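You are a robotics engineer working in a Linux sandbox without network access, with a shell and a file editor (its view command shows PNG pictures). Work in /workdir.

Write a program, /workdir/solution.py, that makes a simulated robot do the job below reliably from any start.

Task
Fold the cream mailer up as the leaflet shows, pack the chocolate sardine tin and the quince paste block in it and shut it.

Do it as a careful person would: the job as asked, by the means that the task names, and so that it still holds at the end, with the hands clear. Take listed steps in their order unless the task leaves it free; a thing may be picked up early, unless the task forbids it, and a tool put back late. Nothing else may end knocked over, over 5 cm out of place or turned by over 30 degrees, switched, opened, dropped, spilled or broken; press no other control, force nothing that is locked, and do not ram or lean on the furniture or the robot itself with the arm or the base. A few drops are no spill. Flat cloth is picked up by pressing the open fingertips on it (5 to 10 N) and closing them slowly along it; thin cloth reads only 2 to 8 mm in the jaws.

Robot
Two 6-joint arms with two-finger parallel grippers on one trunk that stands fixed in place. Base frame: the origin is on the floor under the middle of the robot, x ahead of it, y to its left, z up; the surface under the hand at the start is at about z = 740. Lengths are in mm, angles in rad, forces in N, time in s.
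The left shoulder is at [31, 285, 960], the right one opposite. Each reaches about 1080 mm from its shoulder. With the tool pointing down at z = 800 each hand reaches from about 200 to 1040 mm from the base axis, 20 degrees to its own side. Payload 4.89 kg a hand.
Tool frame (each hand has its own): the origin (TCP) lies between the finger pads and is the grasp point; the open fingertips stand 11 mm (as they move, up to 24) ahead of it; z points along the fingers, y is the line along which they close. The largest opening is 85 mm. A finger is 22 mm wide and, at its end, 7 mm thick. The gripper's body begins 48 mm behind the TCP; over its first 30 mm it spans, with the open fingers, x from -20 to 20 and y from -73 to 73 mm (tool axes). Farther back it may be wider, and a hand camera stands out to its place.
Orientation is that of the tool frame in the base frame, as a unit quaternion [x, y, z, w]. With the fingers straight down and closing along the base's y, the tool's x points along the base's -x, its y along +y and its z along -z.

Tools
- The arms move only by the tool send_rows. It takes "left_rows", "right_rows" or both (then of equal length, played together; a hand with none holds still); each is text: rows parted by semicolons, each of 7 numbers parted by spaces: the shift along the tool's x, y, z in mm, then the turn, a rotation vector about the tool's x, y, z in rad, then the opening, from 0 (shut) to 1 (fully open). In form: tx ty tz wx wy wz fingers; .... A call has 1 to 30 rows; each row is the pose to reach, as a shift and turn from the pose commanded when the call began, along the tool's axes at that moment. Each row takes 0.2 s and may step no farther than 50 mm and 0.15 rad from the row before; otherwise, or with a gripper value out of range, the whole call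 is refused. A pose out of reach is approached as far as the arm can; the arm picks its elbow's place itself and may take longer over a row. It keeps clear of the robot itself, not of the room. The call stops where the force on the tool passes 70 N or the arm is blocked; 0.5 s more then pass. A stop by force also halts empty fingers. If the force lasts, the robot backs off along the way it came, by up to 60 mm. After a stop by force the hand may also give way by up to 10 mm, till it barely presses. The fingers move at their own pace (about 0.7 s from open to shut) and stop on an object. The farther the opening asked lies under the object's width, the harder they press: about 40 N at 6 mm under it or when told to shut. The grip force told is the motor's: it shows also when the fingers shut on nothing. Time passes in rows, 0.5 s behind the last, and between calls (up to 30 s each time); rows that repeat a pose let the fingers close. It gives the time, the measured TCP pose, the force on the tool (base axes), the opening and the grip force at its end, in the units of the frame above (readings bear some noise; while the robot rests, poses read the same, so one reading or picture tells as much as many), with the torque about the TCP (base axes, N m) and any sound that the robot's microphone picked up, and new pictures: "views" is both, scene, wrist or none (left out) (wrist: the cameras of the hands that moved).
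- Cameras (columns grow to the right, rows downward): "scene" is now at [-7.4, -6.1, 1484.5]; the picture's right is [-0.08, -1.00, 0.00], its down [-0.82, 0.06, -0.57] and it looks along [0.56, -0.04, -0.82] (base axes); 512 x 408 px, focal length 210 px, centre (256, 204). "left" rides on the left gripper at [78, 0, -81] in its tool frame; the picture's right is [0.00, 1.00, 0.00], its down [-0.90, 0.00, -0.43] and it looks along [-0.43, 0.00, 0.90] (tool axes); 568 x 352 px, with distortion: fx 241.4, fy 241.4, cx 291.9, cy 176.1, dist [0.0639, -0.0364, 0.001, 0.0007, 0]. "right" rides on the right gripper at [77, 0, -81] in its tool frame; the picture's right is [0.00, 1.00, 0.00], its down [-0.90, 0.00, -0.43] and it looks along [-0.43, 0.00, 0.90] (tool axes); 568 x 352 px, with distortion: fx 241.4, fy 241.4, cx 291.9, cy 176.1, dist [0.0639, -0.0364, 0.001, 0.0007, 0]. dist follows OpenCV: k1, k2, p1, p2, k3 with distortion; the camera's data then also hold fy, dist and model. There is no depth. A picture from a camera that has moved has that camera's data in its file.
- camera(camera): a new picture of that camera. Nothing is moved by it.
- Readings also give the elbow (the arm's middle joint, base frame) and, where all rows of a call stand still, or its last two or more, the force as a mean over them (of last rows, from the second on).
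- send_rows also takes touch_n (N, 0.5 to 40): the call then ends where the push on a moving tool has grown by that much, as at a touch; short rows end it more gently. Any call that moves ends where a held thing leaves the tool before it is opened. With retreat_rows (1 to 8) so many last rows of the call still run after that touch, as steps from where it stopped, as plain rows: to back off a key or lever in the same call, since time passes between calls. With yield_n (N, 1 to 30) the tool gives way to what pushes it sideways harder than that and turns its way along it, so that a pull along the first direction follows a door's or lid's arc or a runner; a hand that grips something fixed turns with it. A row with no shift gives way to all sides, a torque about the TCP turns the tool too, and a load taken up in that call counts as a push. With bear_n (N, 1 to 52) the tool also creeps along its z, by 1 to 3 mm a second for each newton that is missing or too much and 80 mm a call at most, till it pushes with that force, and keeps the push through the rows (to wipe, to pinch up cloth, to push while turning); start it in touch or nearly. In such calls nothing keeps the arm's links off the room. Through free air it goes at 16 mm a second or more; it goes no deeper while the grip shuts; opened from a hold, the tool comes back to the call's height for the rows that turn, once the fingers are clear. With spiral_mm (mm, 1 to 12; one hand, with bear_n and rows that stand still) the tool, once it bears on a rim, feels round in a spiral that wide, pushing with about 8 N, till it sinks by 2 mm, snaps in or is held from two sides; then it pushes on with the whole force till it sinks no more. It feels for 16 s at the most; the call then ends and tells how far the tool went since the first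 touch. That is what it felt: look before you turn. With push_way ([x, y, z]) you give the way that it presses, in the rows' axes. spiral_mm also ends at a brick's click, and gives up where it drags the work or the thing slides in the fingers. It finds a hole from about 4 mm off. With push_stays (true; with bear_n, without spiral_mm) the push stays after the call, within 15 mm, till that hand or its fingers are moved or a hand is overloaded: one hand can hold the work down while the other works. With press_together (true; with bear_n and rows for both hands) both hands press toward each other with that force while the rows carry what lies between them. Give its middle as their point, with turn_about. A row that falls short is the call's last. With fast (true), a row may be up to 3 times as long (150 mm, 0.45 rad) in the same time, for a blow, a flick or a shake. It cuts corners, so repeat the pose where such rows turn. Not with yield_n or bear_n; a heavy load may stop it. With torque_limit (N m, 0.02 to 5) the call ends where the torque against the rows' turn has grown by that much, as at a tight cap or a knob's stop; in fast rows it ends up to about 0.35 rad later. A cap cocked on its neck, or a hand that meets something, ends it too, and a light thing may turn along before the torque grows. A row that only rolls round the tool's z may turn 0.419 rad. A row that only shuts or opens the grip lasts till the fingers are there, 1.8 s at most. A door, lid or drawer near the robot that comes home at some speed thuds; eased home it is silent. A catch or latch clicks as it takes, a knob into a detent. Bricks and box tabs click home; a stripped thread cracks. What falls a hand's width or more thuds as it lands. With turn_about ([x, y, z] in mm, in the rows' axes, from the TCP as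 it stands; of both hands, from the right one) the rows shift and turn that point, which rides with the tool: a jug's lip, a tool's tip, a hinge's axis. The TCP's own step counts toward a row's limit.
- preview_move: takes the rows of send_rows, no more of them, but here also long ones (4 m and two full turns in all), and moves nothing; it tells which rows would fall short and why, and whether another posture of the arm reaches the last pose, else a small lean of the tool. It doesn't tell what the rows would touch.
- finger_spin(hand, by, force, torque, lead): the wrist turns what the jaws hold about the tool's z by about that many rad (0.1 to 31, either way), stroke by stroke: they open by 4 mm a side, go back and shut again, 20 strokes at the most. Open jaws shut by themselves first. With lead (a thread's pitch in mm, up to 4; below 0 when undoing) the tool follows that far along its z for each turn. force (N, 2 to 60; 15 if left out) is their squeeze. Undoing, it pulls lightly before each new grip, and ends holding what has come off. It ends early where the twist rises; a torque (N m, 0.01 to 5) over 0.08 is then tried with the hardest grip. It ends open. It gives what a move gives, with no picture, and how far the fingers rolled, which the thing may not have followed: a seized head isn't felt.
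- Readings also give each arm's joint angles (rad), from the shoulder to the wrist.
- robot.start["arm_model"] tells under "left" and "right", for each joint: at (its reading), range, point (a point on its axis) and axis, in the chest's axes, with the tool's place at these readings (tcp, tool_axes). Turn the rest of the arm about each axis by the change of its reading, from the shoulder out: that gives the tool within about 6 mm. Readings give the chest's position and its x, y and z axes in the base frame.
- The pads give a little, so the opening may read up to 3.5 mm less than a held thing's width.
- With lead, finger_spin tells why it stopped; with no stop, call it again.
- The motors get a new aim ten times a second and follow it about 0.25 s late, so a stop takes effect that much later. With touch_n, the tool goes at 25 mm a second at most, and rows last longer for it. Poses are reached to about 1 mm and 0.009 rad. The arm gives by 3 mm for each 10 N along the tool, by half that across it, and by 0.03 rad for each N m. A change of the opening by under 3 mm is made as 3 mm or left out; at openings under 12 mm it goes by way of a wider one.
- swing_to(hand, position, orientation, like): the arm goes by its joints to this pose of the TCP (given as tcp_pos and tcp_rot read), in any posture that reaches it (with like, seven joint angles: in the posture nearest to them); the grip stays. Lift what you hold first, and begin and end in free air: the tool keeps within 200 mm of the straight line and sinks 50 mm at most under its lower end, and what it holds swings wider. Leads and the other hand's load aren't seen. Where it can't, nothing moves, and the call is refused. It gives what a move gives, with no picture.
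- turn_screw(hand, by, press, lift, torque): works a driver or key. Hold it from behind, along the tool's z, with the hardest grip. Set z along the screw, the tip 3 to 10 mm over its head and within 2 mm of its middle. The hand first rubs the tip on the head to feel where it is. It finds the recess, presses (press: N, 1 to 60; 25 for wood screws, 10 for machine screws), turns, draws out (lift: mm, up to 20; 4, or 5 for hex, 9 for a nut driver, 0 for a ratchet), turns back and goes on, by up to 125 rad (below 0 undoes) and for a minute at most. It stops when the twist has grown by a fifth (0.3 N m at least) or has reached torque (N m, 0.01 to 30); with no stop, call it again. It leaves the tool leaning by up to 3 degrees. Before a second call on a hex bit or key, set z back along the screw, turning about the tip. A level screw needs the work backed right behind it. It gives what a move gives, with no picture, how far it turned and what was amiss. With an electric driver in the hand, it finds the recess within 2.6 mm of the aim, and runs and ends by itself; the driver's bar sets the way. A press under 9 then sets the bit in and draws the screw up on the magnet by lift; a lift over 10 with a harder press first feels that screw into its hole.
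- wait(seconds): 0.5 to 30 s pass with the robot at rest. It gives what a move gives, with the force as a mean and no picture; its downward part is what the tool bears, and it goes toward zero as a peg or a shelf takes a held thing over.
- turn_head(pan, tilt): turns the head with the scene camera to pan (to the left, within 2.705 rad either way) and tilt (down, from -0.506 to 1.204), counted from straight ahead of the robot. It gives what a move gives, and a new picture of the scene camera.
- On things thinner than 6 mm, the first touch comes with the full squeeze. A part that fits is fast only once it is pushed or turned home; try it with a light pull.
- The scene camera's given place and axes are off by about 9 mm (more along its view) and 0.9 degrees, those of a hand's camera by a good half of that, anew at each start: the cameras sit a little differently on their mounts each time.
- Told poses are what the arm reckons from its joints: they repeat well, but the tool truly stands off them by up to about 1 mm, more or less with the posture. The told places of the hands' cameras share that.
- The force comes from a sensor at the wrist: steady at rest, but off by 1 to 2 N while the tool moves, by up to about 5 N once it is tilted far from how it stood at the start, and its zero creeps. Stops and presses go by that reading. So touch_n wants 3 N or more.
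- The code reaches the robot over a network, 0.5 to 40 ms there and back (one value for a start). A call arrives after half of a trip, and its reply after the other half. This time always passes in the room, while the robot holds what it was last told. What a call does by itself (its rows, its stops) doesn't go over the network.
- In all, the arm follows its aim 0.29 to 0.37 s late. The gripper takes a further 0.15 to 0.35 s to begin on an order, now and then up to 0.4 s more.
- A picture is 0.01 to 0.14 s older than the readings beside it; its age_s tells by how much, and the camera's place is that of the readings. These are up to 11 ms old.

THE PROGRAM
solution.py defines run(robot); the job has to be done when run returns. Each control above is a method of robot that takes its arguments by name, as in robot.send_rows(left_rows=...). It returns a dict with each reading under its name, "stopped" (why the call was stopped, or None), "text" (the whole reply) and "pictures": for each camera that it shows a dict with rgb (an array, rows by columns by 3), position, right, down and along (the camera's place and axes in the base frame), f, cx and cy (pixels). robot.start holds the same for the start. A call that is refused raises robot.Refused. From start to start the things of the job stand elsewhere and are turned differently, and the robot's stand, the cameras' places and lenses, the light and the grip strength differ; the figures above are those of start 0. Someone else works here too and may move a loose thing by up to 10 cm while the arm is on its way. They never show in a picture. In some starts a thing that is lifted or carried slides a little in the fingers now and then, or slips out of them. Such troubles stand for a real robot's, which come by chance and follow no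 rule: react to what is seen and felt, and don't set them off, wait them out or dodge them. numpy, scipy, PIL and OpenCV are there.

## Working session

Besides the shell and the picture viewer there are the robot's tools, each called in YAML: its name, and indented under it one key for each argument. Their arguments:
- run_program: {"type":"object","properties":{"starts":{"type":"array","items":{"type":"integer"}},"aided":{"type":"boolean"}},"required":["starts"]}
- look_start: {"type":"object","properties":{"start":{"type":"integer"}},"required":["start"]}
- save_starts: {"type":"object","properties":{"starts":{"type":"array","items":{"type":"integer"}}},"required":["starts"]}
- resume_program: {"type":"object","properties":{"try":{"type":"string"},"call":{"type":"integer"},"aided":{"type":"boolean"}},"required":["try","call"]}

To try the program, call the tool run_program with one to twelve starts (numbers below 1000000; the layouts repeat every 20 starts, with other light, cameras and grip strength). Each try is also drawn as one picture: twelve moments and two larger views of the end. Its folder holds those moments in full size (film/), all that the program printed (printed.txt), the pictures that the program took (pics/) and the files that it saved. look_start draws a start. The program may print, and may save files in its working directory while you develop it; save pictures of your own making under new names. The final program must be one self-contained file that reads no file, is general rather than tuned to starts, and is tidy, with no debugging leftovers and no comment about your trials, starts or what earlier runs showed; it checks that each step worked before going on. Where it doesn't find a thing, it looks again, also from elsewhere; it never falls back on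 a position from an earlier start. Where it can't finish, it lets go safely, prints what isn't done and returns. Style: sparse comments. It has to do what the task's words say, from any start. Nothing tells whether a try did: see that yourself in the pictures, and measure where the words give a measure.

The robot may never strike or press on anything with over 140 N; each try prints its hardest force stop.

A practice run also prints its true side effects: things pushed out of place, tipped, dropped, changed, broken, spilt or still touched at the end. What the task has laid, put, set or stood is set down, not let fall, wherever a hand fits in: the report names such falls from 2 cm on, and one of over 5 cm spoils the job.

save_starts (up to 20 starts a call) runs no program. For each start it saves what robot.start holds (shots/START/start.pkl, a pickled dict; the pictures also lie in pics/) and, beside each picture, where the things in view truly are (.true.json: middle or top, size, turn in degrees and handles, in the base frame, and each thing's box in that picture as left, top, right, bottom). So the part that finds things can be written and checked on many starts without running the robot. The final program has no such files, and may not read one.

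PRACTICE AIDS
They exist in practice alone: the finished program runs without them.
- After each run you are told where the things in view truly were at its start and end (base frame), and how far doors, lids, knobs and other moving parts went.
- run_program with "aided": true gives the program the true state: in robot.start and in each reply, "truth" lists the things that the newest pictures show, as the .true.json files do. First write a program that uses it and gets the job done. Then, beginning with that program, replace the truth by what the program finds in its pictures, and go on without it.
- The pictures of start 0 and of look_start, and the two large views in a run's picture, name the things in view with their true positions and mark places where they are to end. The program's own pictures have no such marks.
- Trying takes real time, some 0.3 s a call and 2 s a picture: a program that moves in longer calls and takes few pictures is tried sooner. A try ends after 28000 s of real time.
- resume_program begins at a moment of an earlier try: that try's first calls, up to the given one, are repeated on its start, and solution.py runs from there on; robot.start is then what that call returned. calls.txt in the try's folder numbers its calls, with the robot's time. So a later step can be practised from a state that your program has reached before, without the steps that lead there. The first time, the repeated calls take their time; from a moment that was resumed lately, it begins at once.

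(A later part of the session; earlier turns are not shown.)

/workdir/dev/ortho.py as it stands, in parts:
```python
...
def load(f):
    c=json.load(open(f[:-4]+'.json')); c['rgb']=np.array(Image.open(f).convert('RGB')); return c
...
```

```bash
cd /workdir && ls -la . dev runs && cat dev/lib.py && cat dev/e4.py
```

```text
.:
total 60
drwxr-xr-x  7 agent agent 4096 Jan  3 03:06 .
drwxr-xr-x 22 root  root  4096 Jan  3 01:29 ..
drwxr-xr-x  2 agent agent 4096 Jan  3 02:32 dev
-rw-r--r--  1 agent agent  544 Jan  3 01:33 dump.py
-rw-r--r--  1 agent agent  770 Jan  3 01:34 dump2.py
-rw-r--r--  1 agent agent  428 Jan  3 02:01 lg.py
-rwxr-xr-x  1 agent agent   44 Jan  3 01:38 mk.sh
-rw-r--r--  1 agent agent  425 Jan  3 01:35 mont.py
drwxr-xr-x  2 agent agent 4096 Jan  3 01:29 pics
drwxr-xr-x 17 agent agent 4096 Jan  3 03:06 runs
drwxr-xr-x 22 agent agent 4096 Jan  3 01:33 shots
-rw-r--r--  1 agent agent 6728 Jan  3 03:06 solution.py
drwxr-xr-x  3 agent agent 4096 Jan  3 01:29 start0

dev:
total 36
drwxr-xr-x 2 agent agent 4096 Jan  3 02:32 .
drwxr-xr-x 7 agent agent 4096 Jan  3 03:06 ..
-rw-r--r-- 1 agent agent  955 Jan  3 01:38 e1.py
-rw-r--r-- 1 agent agent 2344 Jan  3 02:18 e2.py
-rw-r--r-- 1 agent agent  803 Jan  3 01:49 e3.py
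-rw-r--r-- 1 agent agent 1943 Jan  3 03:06 e4.py
-rw-r--r-- 1 agent agent 4785 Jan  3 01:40 lib.py
-rw-r--r-- 1 agent agent 1494 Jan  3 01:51 ortho.py

runs:
total 68
drwxr-xr-x 17 agent agent 4096 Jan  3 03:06 .
drwxr-xr-x  7 agent agent 4096 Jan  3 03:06 ..
drwxr-xr-x  4 agent agent 4096 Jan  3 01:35 002_start13
drwxr-xr-x  4 agent agent 4096 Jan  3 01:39 003_start13
drwxr-xr-x  4 agent agent 4096 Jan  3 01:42 004_start13
drwxr-xr-x  4 agent agent 4096 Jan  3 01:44 005_start13
drwxr-xr-x  4 agent agent 4096 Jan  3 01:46 006_start13
drwxr-xr-x  4 agent agent 4096 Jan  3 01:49 007_start13
drwxr-xr-x  4 agent agent 4096 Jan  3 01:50 008_start13
drwxr-xr-x  4 agent agent 4096 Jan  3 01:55 009_start13
drwxr-xr-x  4 agent agent 4096 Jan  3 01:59 010_start13
drwxr-xr-x  4 agent agent 4096 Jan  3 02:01 011_start13
drwxr-xr-x  4 agent agent 4096 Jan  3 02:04 012_start13
drwxr-xr-x  4 agent agent 4096 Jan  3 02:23 013_start13
drwxr-xr-x  3 agent agent 4096 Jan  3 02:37 014_start13
drwxr-xr-x  3 agent agent 4096 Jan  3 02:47 015_start13
drwxr-xr-x  4 agent agent 4096 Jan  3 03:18 016_start1
import numpy as np
from scipy.spatial.transform import Rotation as Rot

HANDS = ('left', 'right')
rad = np.radians


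def unit(v):
    v = np.asarray(v, float)
    return v / np.linalg.norm(v)


def axes(z, x):
    z = unit(z)
    x = unit(np.asarray(x, float) - z * np.dot(x, z))
    return np.c_[x, np.cross(z, x), z]


def turn(axis, deg):
    return Rot.from_rotvec(unit(axis) * rad(deg)).as_matrix()


def tip_ahead(g):
    return 11 + 0.92 * (np.sqrt(57.15 ** 2 - (42.5 * g - 4.9) ** 2) - 43)


class Rig:
    def __init__(self, robot):
        self.robot = robot
        self.r = robot.start
        self.aim = {}
        self.n = 0
        self.log = open('log.txt', 'w')
        self.T = {}
        for h in HANDS:
            self.sync(h, self.r[h + '_opening'] / 85.2)
        self.note(self.r)

    def note(self, r):
        self.r = r if 'left_tcp_pos' in r else self.r
        self.fresh = set()
        for t in r.get('truth') or []:
            self.T[t['name']] = t
            self.fresh.add(t['name'])

    def sync(self, h, g=None):
        g = self.aim[h][2] if g is None else min(g, 1)
        self.aim[h] = (np.array(self.r[h + '_tcp_pos']), Rot.from_quat(self.r[h + '_tcp_rot']).as_matrix(), g)

    def frame(self):
        m = self.T['cream mailer']
        self.o = np.array([m['centre'][0], m['centre'][1], 740.0])
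        self.M = turn([0, 0, 1], m['yaw'] + 90)

    def pose(self, tip, R, g=0, off=(0, 0, 0)):
        R = self.M @ R
        return self.o + self.M @ np.asarray(tip, float) - R @ (np.array([0, 0, tip_ahead(g)]) + off), R, g

    def tip(self, h):
        R = Rot.from_quat(self.r[h + '_tcp_rot']).as_matrix()
        p = np.array(self.r[h + '_tcp_pos']) + R[:, 2] * tip_ahead(self.aim[h][2])
        return self.M.T @ (p - self.o)

    def force(self, h):
        return self.M.T @ np.array(self.r[h + '_contact_force'])

    def move(self, step=40, spin=0.14, rest=0, **kw):
        paths = {h: kw.pop(h) for h in HANDS if h in kw}
        paths = {h: [w] if isinstance(w, tuple) else list(w) for h, w in paths.items()}
        count = max(map(len, paths.values()))
        rows = {h: [] for h in paths}
        last = {h: self.aim[h] for h in paths}
        for i in range(count):
            goal = {h: w[min(i, len(w) - 1)] for h, w in paths.items()}
            w = {h: Rot.from_matrix(last[h][1].T @ goal[h][1]).as_rotvec() for h in paths}
            n = max(int(max(np.linalg.norm(goal[h][0] - last[h][0]) / step, np.linalg.norm(w[h]) / spin) - 1e-6) + 1 for h in paths)
            for h in paths:
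                (p0, R0, g0), (p1, R1, g1) = last[h], goal[h]
                for k in np.arange(1, n + 1) / n:
                    rows[h].append((p0 + (p1 - p0) * k, R0 @ Rot.from_rotvec(w[h] * k).as_matrix(), g0 + (g1 - g0) * k))
            last = goal
        for h in paths:
            rows[h] += [rows[h][-1]] * rest
        views = kw.pop('views', None)
        while any(rows.values()):
            n = min(30, len(next(iter(rows.values()))))
            for h in paths:
                far = [i for i, q in enumerate(rows[h][:n]) if Rot.from_matrix(self.aim[h][1].T @ q[1]).magnitude() > 2.6]
                n = min([n] + far)
            args = dict(kw)
            for h in paths:
                p0, R0, _ = self.aim[h]
                args[h + '_rows'] = ';'.join(' '.join('%.4f' % v for v in np.r_[R0.T @ (p - p0), Rot.from_matrix(R0.T @ R).as_rotvec(), g]) for p, R, g in rows[h][:n])
                self.aim[h] = rows[h][n - 1]
                rows[h] = rows[h][n:]
            if views and not any(rows.values()):
                args['views'] = views
            r = self.robot.send_rows(**args)
            self.n += 1
            self.note(r)
            self.log.write('--- call %d\n%s\n' % (self.n, r['text']))
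            if r['stopped'] or 'bear_n' in kw:
                for h in paths:
                    self.sync(h)
            if r['stopped']:
                return r['stopped']

    def cam(self, name):
        r = self.robot.camera(camera=name)
        self.n += 1
        self.note(r)
        return r['pictures'][name]

    def show(self, tag='', hands=HANDS):
        short = lambda n: ''.join(w[0] for w in n.split()[2:]) if 'lid wing' not in n else n.split()[2][0] + 'wing'
        a = ' '.join('%s=%.0f' % (short(n), self.T[n]['now']) for n in sorted(self.fresh) if 'now' in self.T[n] and abs(self.T[n]['now']) > 0.6)
        m = self.T['cream mailer']
        d = self.M.T @ (m['centre'] - self.o)
        s = '#%d %s ' % (self.n, tag) + ' '.join('%s%s F%s' % (h[0].upper(), fmt(self.tip(h)), fmt(self.force(h))) for h in hands) + ' M%s y%.0f t%.0f ' % (fmt(d, 0), m['yaw'], m['tilt']) + a
        print(s)


def fmt(v, k=1):
    return '[' + ' '.join('%.*f' % (k, x) for x in v) + ']'


def run(robot):
    b = Rig(robot); b.frame()
    D = axes([0,0,-1],[-1,0,0])
    RH = turn([0,1,0],35) @ turn([1,0,0],15) @ D
    b.move(right=b.pose([20,20,80],RH), left=b.pose([-150,35,60],D), rest=2)
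    b.move(right=b.pose([20,20,15],RH), left=b.pose([-150,35,8],D), rest=2, views='both')
    b.move(right=b.pose([20,20,-2],RH), step=3, rest=2); b.show('hold')
    FW=lambda:b.T['cream mailer front wall']['now']
    X=np.array([-11,0,0])
    for k in range(3):
        b.move(left=b.pose([-133,35,3],D,0,X),rest=1)
        b.move(left=b.pose([-133,35,0.5],D,0,X),rest=1)
        x=-132
        while b.force('left')[0]>-7 and x<-118:
            x+=1.5; b.move(left=b.pose([x,35,0.5],D,0,X))
        b.show('push %.1f'%x,['left'])
        r=-59-x
        at=lambda a:b.pose([-59-r*np.cos(rad(a)),35,0.5+r*np.sin(rad(a))],D,0,X)
        b.move(left=[at(a) for a in range(4,45,4)]); b.show('up',['left'])
        ok=FW()>30
        b.move(left=[at(a) for a in range(40,15,-4)]+[b.pose([-135,35,20],D,0,X)]); b.show('down',['left'])
        if ok: break
    R=turn([0,1,0],-25)@D; off=np.array([-11,0,0])
    b.move(left=b.pose([-150,35,40],R,0,off),rest=1)
    def at(a,r,d=0): return b.pose([-59-r*np.cos(rad(a))-d*np.sin(rad(a)),35,1.5+r*np.sin(rad(a))-d*np.cos(rad(a))],R,0,off)
    b.move(left=b.pose([-140,35,11],R,0,off),rest=1)
    b.move(left=[b.pose([-121,35,11],R,0,off),at(20,60,1.5),at(30,58,1.5)],step=4)
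    a0=30
    for a,hold in ((130,0),(130,10),(130,20),(130,30),(130,60),(130,120)):
        b.move(left=[at(q,58,1.5) for q in range(a0,a+1,5)],step=8,rest=1); s='to %.1f %s'%(FW(),fmt(b.force('left')))
        for t in range(0,hold,30): b.note(robot.wait(seconds=min(30,hold))); s+=' held %s'%fmt(b.force('left'))
        a0=50
        b.move(left=[at(q,58,1.5) for q in range(a,a0-1,-5)],step=8,rest=1)
        print(hold,s,'rest %.1f'%FW())
    for k in range(3):
        b.note(robot.wait(seconds=30)); print(FW())
```

View /workdir/start0/pics/000_scene.png

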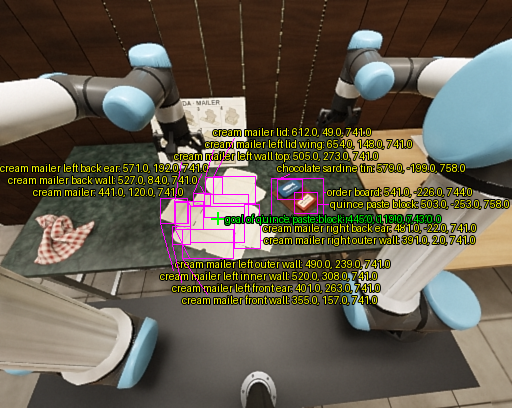

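```bash
cd /workdir && ls runs/002_start13/pics runs/016_start1 runs/016_start1/pics pics shots/1 shots/1/pics; cat shots/1/pics/*scene.true.json | head -c 5000; cat dev/ortho.py; cat mont.py
```

```text
pics:

runs/002_start13/pics:
000_left.json
000_left.png
000_right.json
000_right.png
000_scene.json
000_scene.png
001_left.json
001_left.png
002_left.json
002_left.png
003_left.json
003_left.png
004_left.json
004_left.png
006_left.json
006_left.png
007_left.json
007_left.png
008_left.json
008_left.png
010_left.json
010_left.png
011_left.json
011_left.png
012_left.json
012_left.png
013_left.json
013_left.png

runs/016_start1:
calls.txt
film
film.png
log.txt
pics
printed.txt
solution.py

runs/016_start1/pics:
000_left.json
000_left.png
000_right.json
000_right.png
000_scene.json
000_scene.png
002_left.json
002_left.png
002_right.json
002_right.png
002_scene.json
002_scene.png

shots/1:
pics
start.pkl

shots/1/pics:
000_left.json
000_left.png
000_left.true.json
000_right.json
000_right.png
000_right.true.json
000_scene.json
000_scene.png
000_scene.true.json
{"time_s": 0.0, "things": [{"name": "cream mailer", "centre": [444.0, 214.0, 741.0], "size": [186.0, 118.0, 3.0], "yaw": -87.0, "tilt": 0, "foot_top_z": [740.0, 743.0], "box": [206, 195, 252, 222]}, {"name": "chocolate sardine tin", "centre": [583.0, -130.0, 758.0], "size": [106.0, 58.0, 21.0], "yaw": -12.0, "tilt": 0, "foot_top_z": [748.0, 769.0], "box": [301, 181, 318, 203]}, {"name": "cream mailer inside", "top": [448.0, 214.0, 743.0], "size": [142.0, 91.0], "yaw": -87.0}, {"name": "quince paste block", "centre": [571.0, -223.0, 758.0], "size": [85.0, 55.0, 21.0], "yaw": -5.0, "tilt": 0, "foot_top_z": [748.0, 769.0], "box": [323, 187, 337, 206]}, {"name": "cream mailer left lid wing", "centre": [623.0, 332.0, 741.0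], "handles": [[633.0, 359.0, 741.0]], "moves": "turns", "axis": [1.0, 0.06, 0.0], "pivot": [623.0, 306.0, 741.0], "now": 0.0, "shut_open": [90.0, 0.0], "box": [208, 168, 222, 184]}, {"name": "order board", "centre": [577.0, -177.0, 744.0], "size": [140.0, 180.0, 8.0], "yaw": -8.0, "tilt": 0, "foot_top_z": [740.0, 748.0], "box": [297, 180, 340, 213]}, {"name": "cream mailer left back ear", "centre": [530.0, 335.0, 741.0], "handles": [[525.0, 355.0, 741.0]], "moves": "turns", "axis": [1.0, 0.06, 0.0], "pivot": [533.0, 309.0, 741.0], "now": 0.0, "shut_open": [90.0, 0.0], "box": [202, 184, 216, 195]}, {"name": "cream mailer lid", "centre": [629.0, 224.0, 741.0], "moves": "turns", "axis": [0.06, -1.0, 0.0], "pivot": [572.0, 221.0, 741.0], "now": -0.0, "shut_open": [90.0, 0.0], "box": [218, 167, 254, 187]}, {"name": "cream mailer tuck flap", "centre": [717.0, 229.0, 741.0], "handles": [[740.0, 230.0, 741.0]], "moves": "turns", "axis": [0.06, -1.0, 0.0], "pivot": [686.0, 227.0, 741.0], "now": -0.0, "shut_open": [90.0, 0.0], "box": [224, 159, 254, 170]}, {"name": "cream mailer back wall", "centre": [538.0, 219.0, 741.0], "moves": "turns", "axis": [0.06, -1.0, 0.0], "pivot": [503.0, 217.0, 741.0], "now": -0.0, "shut_open": [90.0, 0.0], "box": [213, 184, 253, 199]}, {"name": "cream mailer left outer wall", "centre": [437.0, 342.0, 741.0], "moves": "turns", "axis": [1.0, 0.06, 0.0], "pivot": [439.0, 307.0, 741.0], "now": -0.0, "shut_open": [90.0, 0.0], "box": [190, 194, 212, 218]}, {"name": "leaflet", "centre": [863.0, 169.0, 873.0], "size": [420.0, 193.0, 265.0], "yaw": -89.0, "tilt": 0, "foot_top_z": [740.0, 1005.0], "box": [213, 91, 303, 163]}, {"name": "cream mailer left wall top", "centre": [435.0, 379.0, 741.0], "moves": "turns", "axis": [1.0, 0.06, 0.0], "pivot": [435.0, 376.0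, 741.0], "now": 0.0, "shut_open": [90.0, 0.0], "box": [189, 194, 197, 215]}, {"name": "cream mailer right inner wall", "centre": [455.0, 11.0, 741.0], "handles": [[457.0, -15.0, 741.0]], "moves": "turns", "axis": [-1.0, -0.06, 0.0], "pivot": [454.0, 45.0, 741.0], "now": 0.0, "shut_open": [90.0, 0.0], "box": [267, 201, 284, 224]}, {"name": "cream mailer right lid wing", "centre": [635.0, 117.0, 741.0], "handles": [[648.0, 91.0, 741.0]], "moves": "turns", "axis": [-1.0, -0.06, 0.0], "pivot": [632.0, 142.0, 741.0], "now": 0.0, "shut_open": [90.0, 0.0], "box": [252, 171, 266, 187]}, {"name": "cream mailer left inner wall", "centre": [433.0, 417.0, 741.0], "handles": [[431.0, 443.0, 741.0]], "moves": "turns", "axis": [1.0, 0.06, 0.0], "pivot": [435.0, 383.0, 741.0], "now": 0.0, "shut_open": [90.0, 0.0], "box": [174, 194, 196, 215]}]}import json,numpy as np,cv2,sys
from PIL import Image
def load(f):
    c=json.load(open(f[:-4]+'.json')); c['rgb']=np.array(Image.open(f).convert('RGB')); return c
def project(c,P):
    d=np.asarray(P,float)-np.array(c['position']); z=d@np.array(c['along']); x=d@np.array(c['right'])/z; y=d@np.array(c['down'])/z
    k=c.get('dist',[0]*5)
    r2=x*x+y*y; s=1+k[0]*r2+k[1]*r2*r2+k[4]*r2**3
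    xd=x*s+2*k[2]*x*y+k[3]*(r2+2*x*x); yd=y*s+k[2]*(r2+2*y*y)+2*k[3]*x*y
    return np.stack([c['cx']+c['f']*xd,c['cy']+c.get('fy',c['f'])*yd],-1)
def ortho(c,o,xr,yr,z,s):
    X,Y=np.meshgrid(np.arange(xr[1],xr[0],-1/s),np.arange(yr[1],yr[0],-1/s),indexing='ij')
    uv=project(c,np.stack([X+o[0],Y+o[1],0*X+z],-1)).astype(np.float32)
    return cv2.remap(c['rgb'],uv[...,0],uv[...,1],cv2.INTER_CUBIC)
if __name__=='__main__':
    s=3
    a=ortho(load('runs/002_start13/pics/010_left.png'),(391,104),(-140,60),(-260,260),742.5,s)
    b=ortho(load('runs/002_start13/pics/008_left.png'),(391,104),(60,320),(-260,260),742.5,s)
    im=np.ascontiguousarray(np.vstack([b,a]))
    for x in range(-140,321,20):
        r=int((320-x)*s); cv2.line(im,(0,r),(1560,r),(255,0,0),1) if x%100==0 else cv2.line(im,(0,r),(1560,r),(120,120,255),1); cv2.putText(im,str(x),(2,r-2),0,.45,(255,255,0))
    for y in range(-260,261,20):
        r=int((260-y)*s); cv2.line(im,(r,0),(r,1400),(255,0,0) if y%100==0 else (120,120,255),1); cv2.putText(im,str(y),(r+2,12),0,.45,(255,255,0))
    Image.fromarray(im).save('/tmp/a.png')
import sys
from PIL import Image
out,cols,scale=sys.argv[1],int(sys.argv[2]),float(sys.argv[3])
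ims=[Image.open(f).convert('RGB') for f in sys.argv[4:]]
ims=[i.resize((int(i.width*scale),int(i.height*scale)),Image.LANCZOS) for i in ims]
w=max(i.width for i in ims);h=max(i.height for i in ims)
W=Image.new('RGB',(w*cols,h*((len(ims)+cols-1)//cols)))
for k,i in enumerate(ims): W.paste(i,((k%cols)*w,(k//cols)*h))
W.save(out)
```

```bash
cd /workdir && python3 dev/ortho.py && python3 mont.py /tmp/m.png 2 1.3 runs/002_start13/pics/00{1,4,8}_left.png runs/002_start13/pics/013_left.png
```

```text
(no output)
```

View /tmp/a.png

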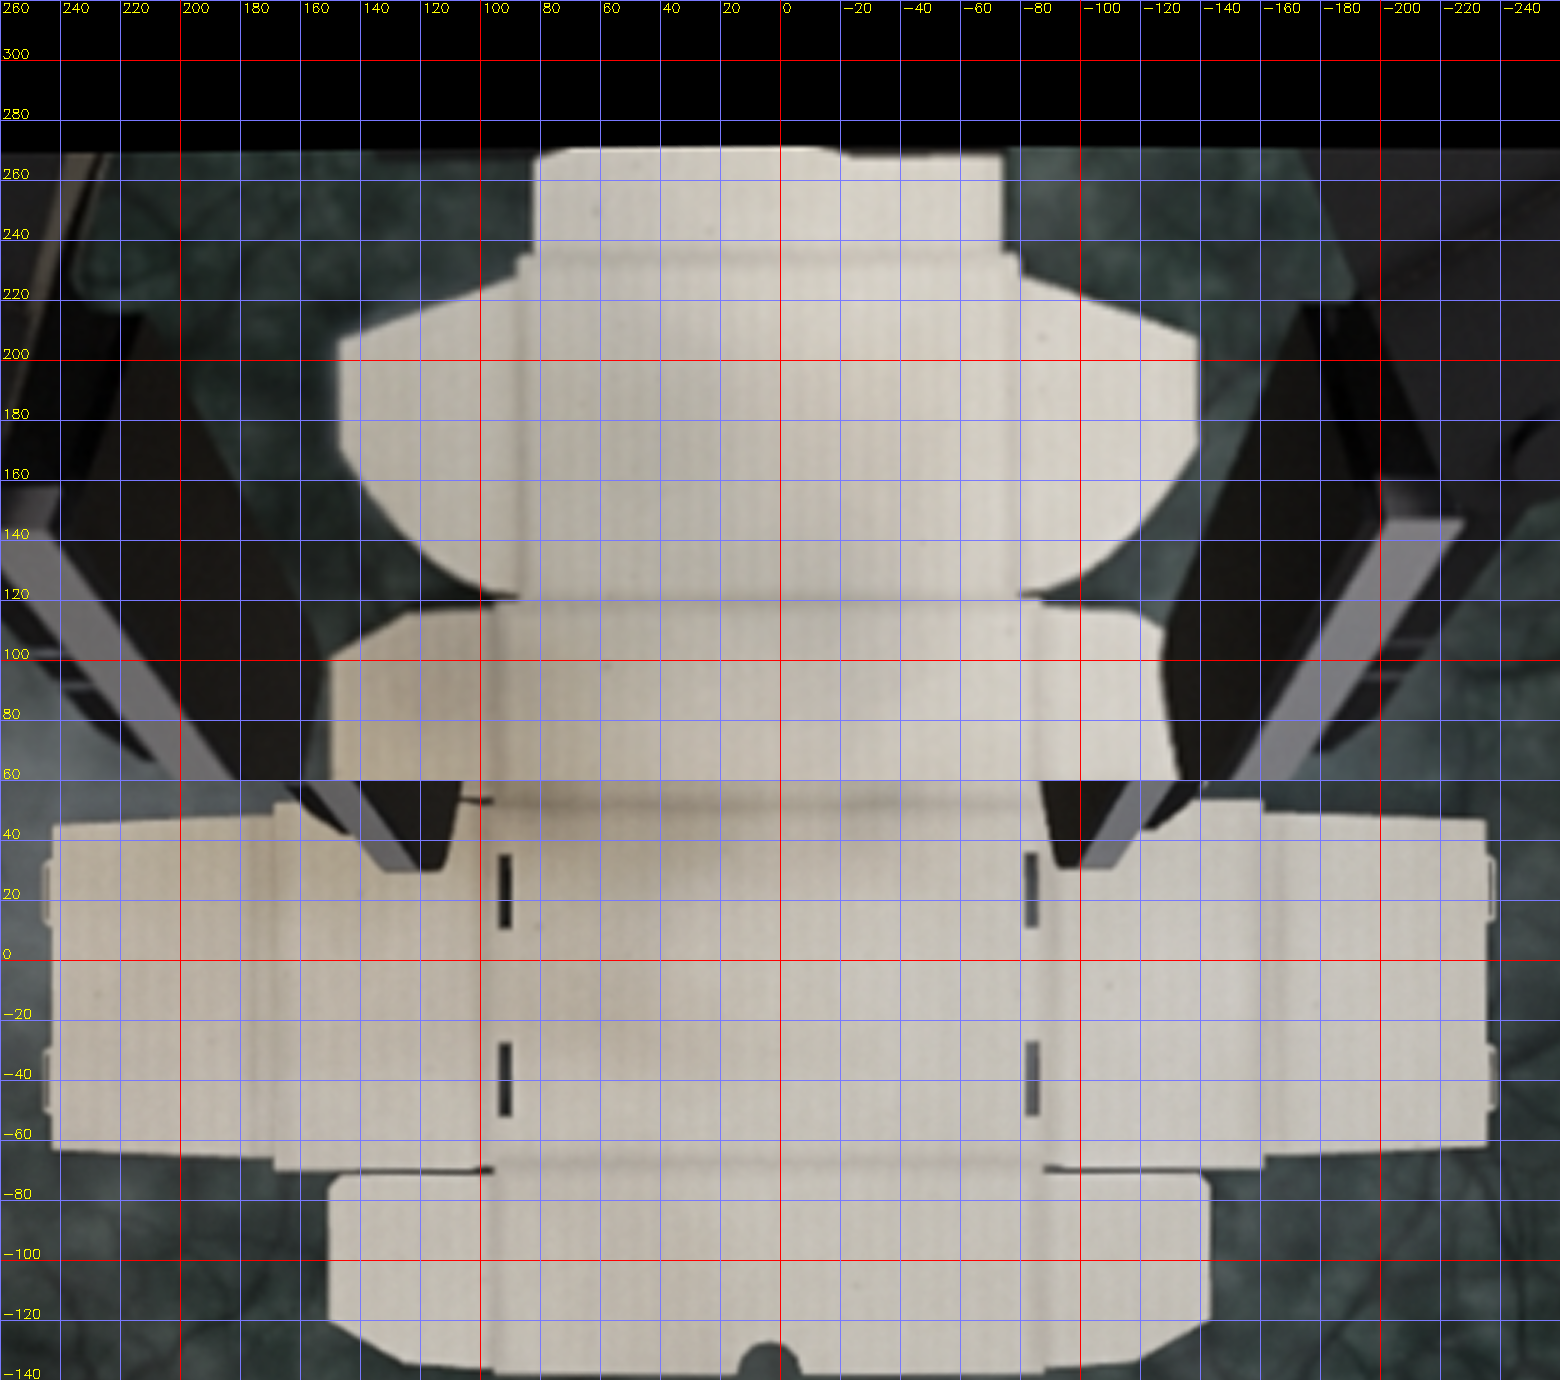

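View /tmp/m.png

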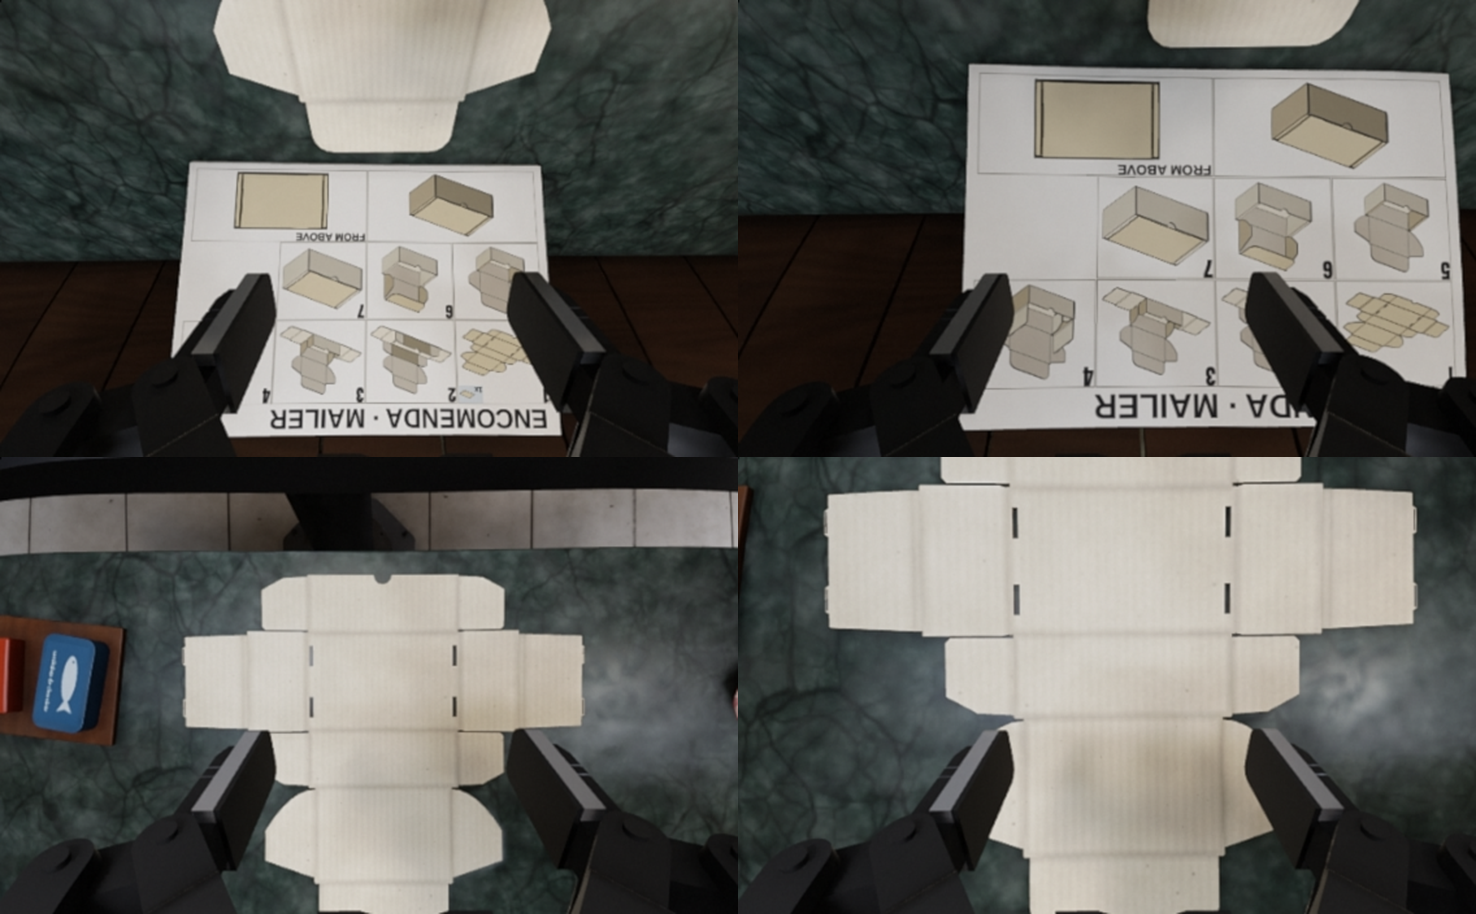

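```bash
cd /workdir && cat > /tmp/l.py <<'E'
import pickle,json,numpy as np
np.set_printoptions(precision=3,suppress=True,linewidth=200)
s=pickle.load(open('shots/0/start.pkl','rb'))
print([k for k in s])
print(json.dumps(s['arm_model'],default=lambda a:np.round(a,3).tolist()))
for i in range(20):
    T={}
    for c in('scene','left','right'):
        for t in json.load(open(f'shots/{i}/pics/000_{c}.true.json'))['things']: T[t['name']]=t
    s=pickle.load(open(f'shots/{i}/start.pkl','rb'))
    f=lambda n:('%4d %4d %4d'%(T[n]['centre'][0],T[n]['centre'][1],T[n]['yaw'])) if n in T else '   -    -    -'
    print(i,'|',f('cream mailer'),'|',f('leaflet'),'|',f('order board'),'|',f('chocolate sardine tin'),'|',f('quince paste block'),'|',np.round(s['left_tcp_pos']),np.round(s['right_tcp_pos']))
E
python3 /tmp/l.py
```

```text
['stopped', 'text', 'time', 'left_tcp_pos', 'left_tcp_rot', 'left_contact_force', 'left_wrist_torque', 'left_opening', 'left_grip_force', 'left_joint angles', 'left_elbow', 'right_tcp_pos', 'right_tcp_rot', 'right_contact_force', 'right_wrist_torque', 'right_opening', 'right_grip_force', 'right_joint angles', 'right_elbow', 'chest position', 'chest axes', 'head pan, tilt', 'pictures', 'arm_model']
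{"left": {"at": [0.20909, 0.0857, 0.0, 1.80362, 1.88862, 1.57045, 0.20909], "range": [[-2.96706, 2.96706], [-1.65806, 1.95477], [0.0, 0.0], [0.03491, 2.86234], [-1.15192, 4.76475], [-2.96706, 2.96706], [-3.05433, 3.05433]], "point": [[60.0, 420.0, 0.0], [31.4, 285.0, 0.0], [31.4, 285.0, 0.0], [94.2, 405.6, 423.4], [458.3, 328.3, 300.7], [432.0, 204.1, 300.7], [529.7, 183.3, 200.6]], "axis": [[0.0, 0.0, -1.0], [0.2076, 0.9782, 0.0], [0.0, 0.0, 0.0], [0.2076, 0.9782, 0.0], [-0.2076, -0.9782, 0.0], [0.9782, -0.2076, -0.0007], [0.0007, 0.0002, 1.0]], "slides": [false, false, false, false, false, false, false], "tcp": [529.6, 183.3, 58.6], "tool_axes": [[-1.0, 0.0, 0.0007], [0.0, 1.0, -0.0002], [-0.0007, -0.0002, -1.0]]}, "right": {"at": [-0.10123, 0.24382, 0.0, 1.66871, 1.91148, 1.57132, -0.10053], "range": [[-2.96706, 2.96706], [-1.65806, 1.95477], [0.0, 0.0], [0.03491, 2.86234], [-1.15192, 4.76475], [-2.96706, 2.96706], [-3.05433, 3.05433]], "point": [[60.0, -420.0, 0.0], [73.9, -282.7, 0.0], [73.9, -282.7, 0.0], [162.8, -423.4, 412.4], [530.2, -460.7, 281.0], [543.1, -334.3, 281.0], [642.4, -344.5, 180.9]], "axis": [[0.0, 0.0, 1.0], [0.101, 0.9949, 0.0], [0.0, 0.0, 0.0], [0.101, 0.9949, 0.0], [-0.101, -0.9949, 0.0], [-0.9949, 0.101, 0.001], [-0.0011, -0.0004, -1.0]], "slides": [false, false, false, false, false, false, false], "tcp": [642.3, -344.5, 38.9], "tool_axes": [[-1.0, 0.0006, 0.0011], [0.0006, 1.0, -0.0004], [-0.0011, -0.0004, -1.0]]}}
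0 |  441  120 -113 |    -    -    - |  541 -226  -54 |  579 -199  -58 |  503 -253  -51 | [ 530.  184. 1019.] [ 642. -344.  999.]
1 |  444  214  -87 |  863  169  -89 |  577 -177   -8 |  583 -130  -12 |  571 -223   -5 | [ 623.  326. 1040.] [ 538. -157. 1052.]
2 |  450   80  -64 |  855   74  -90 |  489 -351  -89 |  536 -350  -93 |  442 -352  -86 | [640.  91. 990.] [ 648. -435. 1000.]
3 |  403  107  -78 |  807  122  -88 |  466 -272  153 |  444 -314  149 |  487 -230  156 | [ 544.  135. 1039.] [ 571. -339.  995.]
4 |  367  135  -96 |  802  117  -90 |    -    -    - |  404 -269 -128 |  326 -217 -121 | [ 520.  208. 1011.] [ 681. -366.  998.]
5 |  371  122  -75 |  811  147  -88 |    -    -    - |  461 -312  158 |  490 -223  165 | [534. 170. 999.] [ 649. -414. 1028.]
6 |  435  224 -100 |  867  178  -90 |  516 -231   38 |  487 -194   34 |  545 -268   41 | [647. 379. 983.] [ 673. -288. 1020.]
7 |  559  164  -80 |    -    -    - |  663 -184 -165 |  675 -229 -169 |  651 -138 -162 | [ 550.  295. 1030.] [ 581. -157.  973.]
8 |  511  194 -106 |  917  228  -90 |  493 -190  121 |  453 -214  117 |  534 -166  124 | [ 617.  361. 1063.] [ 611. -252. 1034.]
9 |  478  121  -73 |  912  179  -88 |  496 -223  161 |  481 -267  157 |  511 -178  164 | [ 668.  267. 1060.] [ 611. -245. 1000.]
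10 |  426  219  -70 |  865  282  -90 |  600 -109   39 |  570  -73   35 |  630 -145   42 | [ 618.  359. 1027.] [ 548. -118.  976.]
11 |  551  276  -64 |    -    -    - |  645 -134 -126 |  683 -162 -130 |  607 -106 -123 | [ 579.  464. 1052.] [ 543. -142. 1043.]
12 |  451  231 -126 |    -    -    - |  473 -131  -50 |  509 -100  -54 |  437 -161  -47 | [ 532.  418. 1039.] [ 542. -143. 1062.]
13 |  391  104  -90 |  811   83  -91 |  385 -297   -7 |  390 -251  -11 |  380 -344   -4 | [ 554.   88. 1070.] [ 594. -344.  995.]
14 |  460  132  -75 |  867  178  -90 |  558 -231 -113 |  601 -249 -117 |  514 -213 -110 | [611. 312. 994.] [ 664. -306. 1079.]
15 |  502  290 -102 |  915  269  -89 |  624 -147  134 |  590 -180  130 |  658 -115  137 | [ 679.  408. 1027.] [ 557.  -65. 1038.]
16 |  489  164 -102 |    -    -    - |  558 -165  -84 |  605 -160  -88 |  512 -169  -81 | [582. 252. 985.] [ 678. -284. 1032.]
17 |  451  115  -85 |  855  190  -88 |  453 -252  -39 |  483 -215  -43 |  424 -288  -36 | [ 582.  164. 1036.] [ 639. -277. 1027.]
18 |  386  123 -115 |  811  121  -88 |  464 -278 -151 |  487 -319 -155 |  441 -237 -148 | [609. 238. 992.] [ 690. -352.  986.]
19 |  516  211  -96 |    -    -    - |  605 -221  112 |  562 -238  108 |  649 -203  115 | [ 625.  279. 1045.] [ 622. -165. 1008.]
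```

```bash
cd /workdir && python3 mont.py /tmp/m.png 4 0.85 shots/{0,1,2,3,4,5,6,7,8,9,10,11}/pics/000_scene.png; cat runs/016_start1/calls.txt | head -20; head -40 runs/016_start1/log.txt
```

```text
1 3.4 s send_rows
2 4.8 s send_rows
3 7.0 s send_rows
4 8.0 s send_rows
5 9.0 s send_rows
6 9.8 s send_rows
7 10.6 s send_rows
8 11.4 s send_rows
9 12.2 s send_rows
10 13.0 s send_rows
11 15.8 s send_rows
12 18.0 s send_rows
13 19.0 s send_rows
14 20.0 s send_rows
15 20.8 s send_rows
16 21.6 s send_rows
17 22.4 s send_rows
18 23.2 s send_rows
19 24.0 s send_rows
20 24.8 s send_rows
--- call 1
time: 3.4
left_tcp_pos: [292.7, 241.2, 823.7]
left_tcp_rot: [-0.027, 1.0, 0.001, 0.0]
left_contact_force: [0.2, 0.5, 1.0]
left_mean force: [0.02, 0.09, 0.45]
left_wrist_torque: [-0.06, 0.02, -0.01]
left_opening: 0.0
left_grip_force: 24.0
left_joint angles: [0.183, -0.178, 0.0, 2.67, 2.491, 1.573, 0.237]
left_elbow: [-15.8, 427.1, 1377.8]
right_tcp_pos: [475.9, 229.3, 839.0]
right_tcp_rot: [0.015, 0.946, 0.117, -0.301]
right_contact_force: [0.3, -0.3, 1.1]
right_mean force: [-0.61, 0.05, 1.06]
right_wrist_torque: [0.03, 0.01, -0.05]
right_opening: 0.0
right_grip_force: 24.6
right_joint angles: [0.654, 0.939, 0.0, 1.009, 1.574, 1.016, 0.578]
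right_elbow: [328.1, -205.2, 1210.9]
left joints allow a turn about the tool's z of: [3.142, -2.793]
right joints allow a turn about the tool's z of: [2.443, -3.491]
chest position: [-0.0, 0.2, 960.0]
chest axes: [[1.0, 0.0001, -0.0001], [-0.0001, 1.0, 0.0], [0.0001, 0.0, 1.0]]
head pan, tilt: [0.176, 0.984]
--- call 2
time: 4.8
left_tcp_pos: [293.0, 241.2, 771.5]
left_tcp_rot: [-0.027, 1.0, 0.001, -0.001]
left_contact_force: [-0.9, 0.5, 0.4]
left_mean force: [-0.01, 0.08, 0.43]
left_wrist_torque: [-0.08, -0.12, 0.0]
left_opening: 0.0
left_grip_force: 24.0
left_joint angles: [0.182, 0.077, 0.0, 2.73, 2.805, 1.573, 0.237]
left_elbow: [90.9, 407.0, 1383.8]
right_tcp_pos: [476.2, 229.1, 773.5]
right_tcp_rot: [0.015, 0.946, 0.117, -0.301]
right_contact_force: [-1.2, -0.3, 1.0]
right_mean force: [-0.48, -0.14, 1.16]
```

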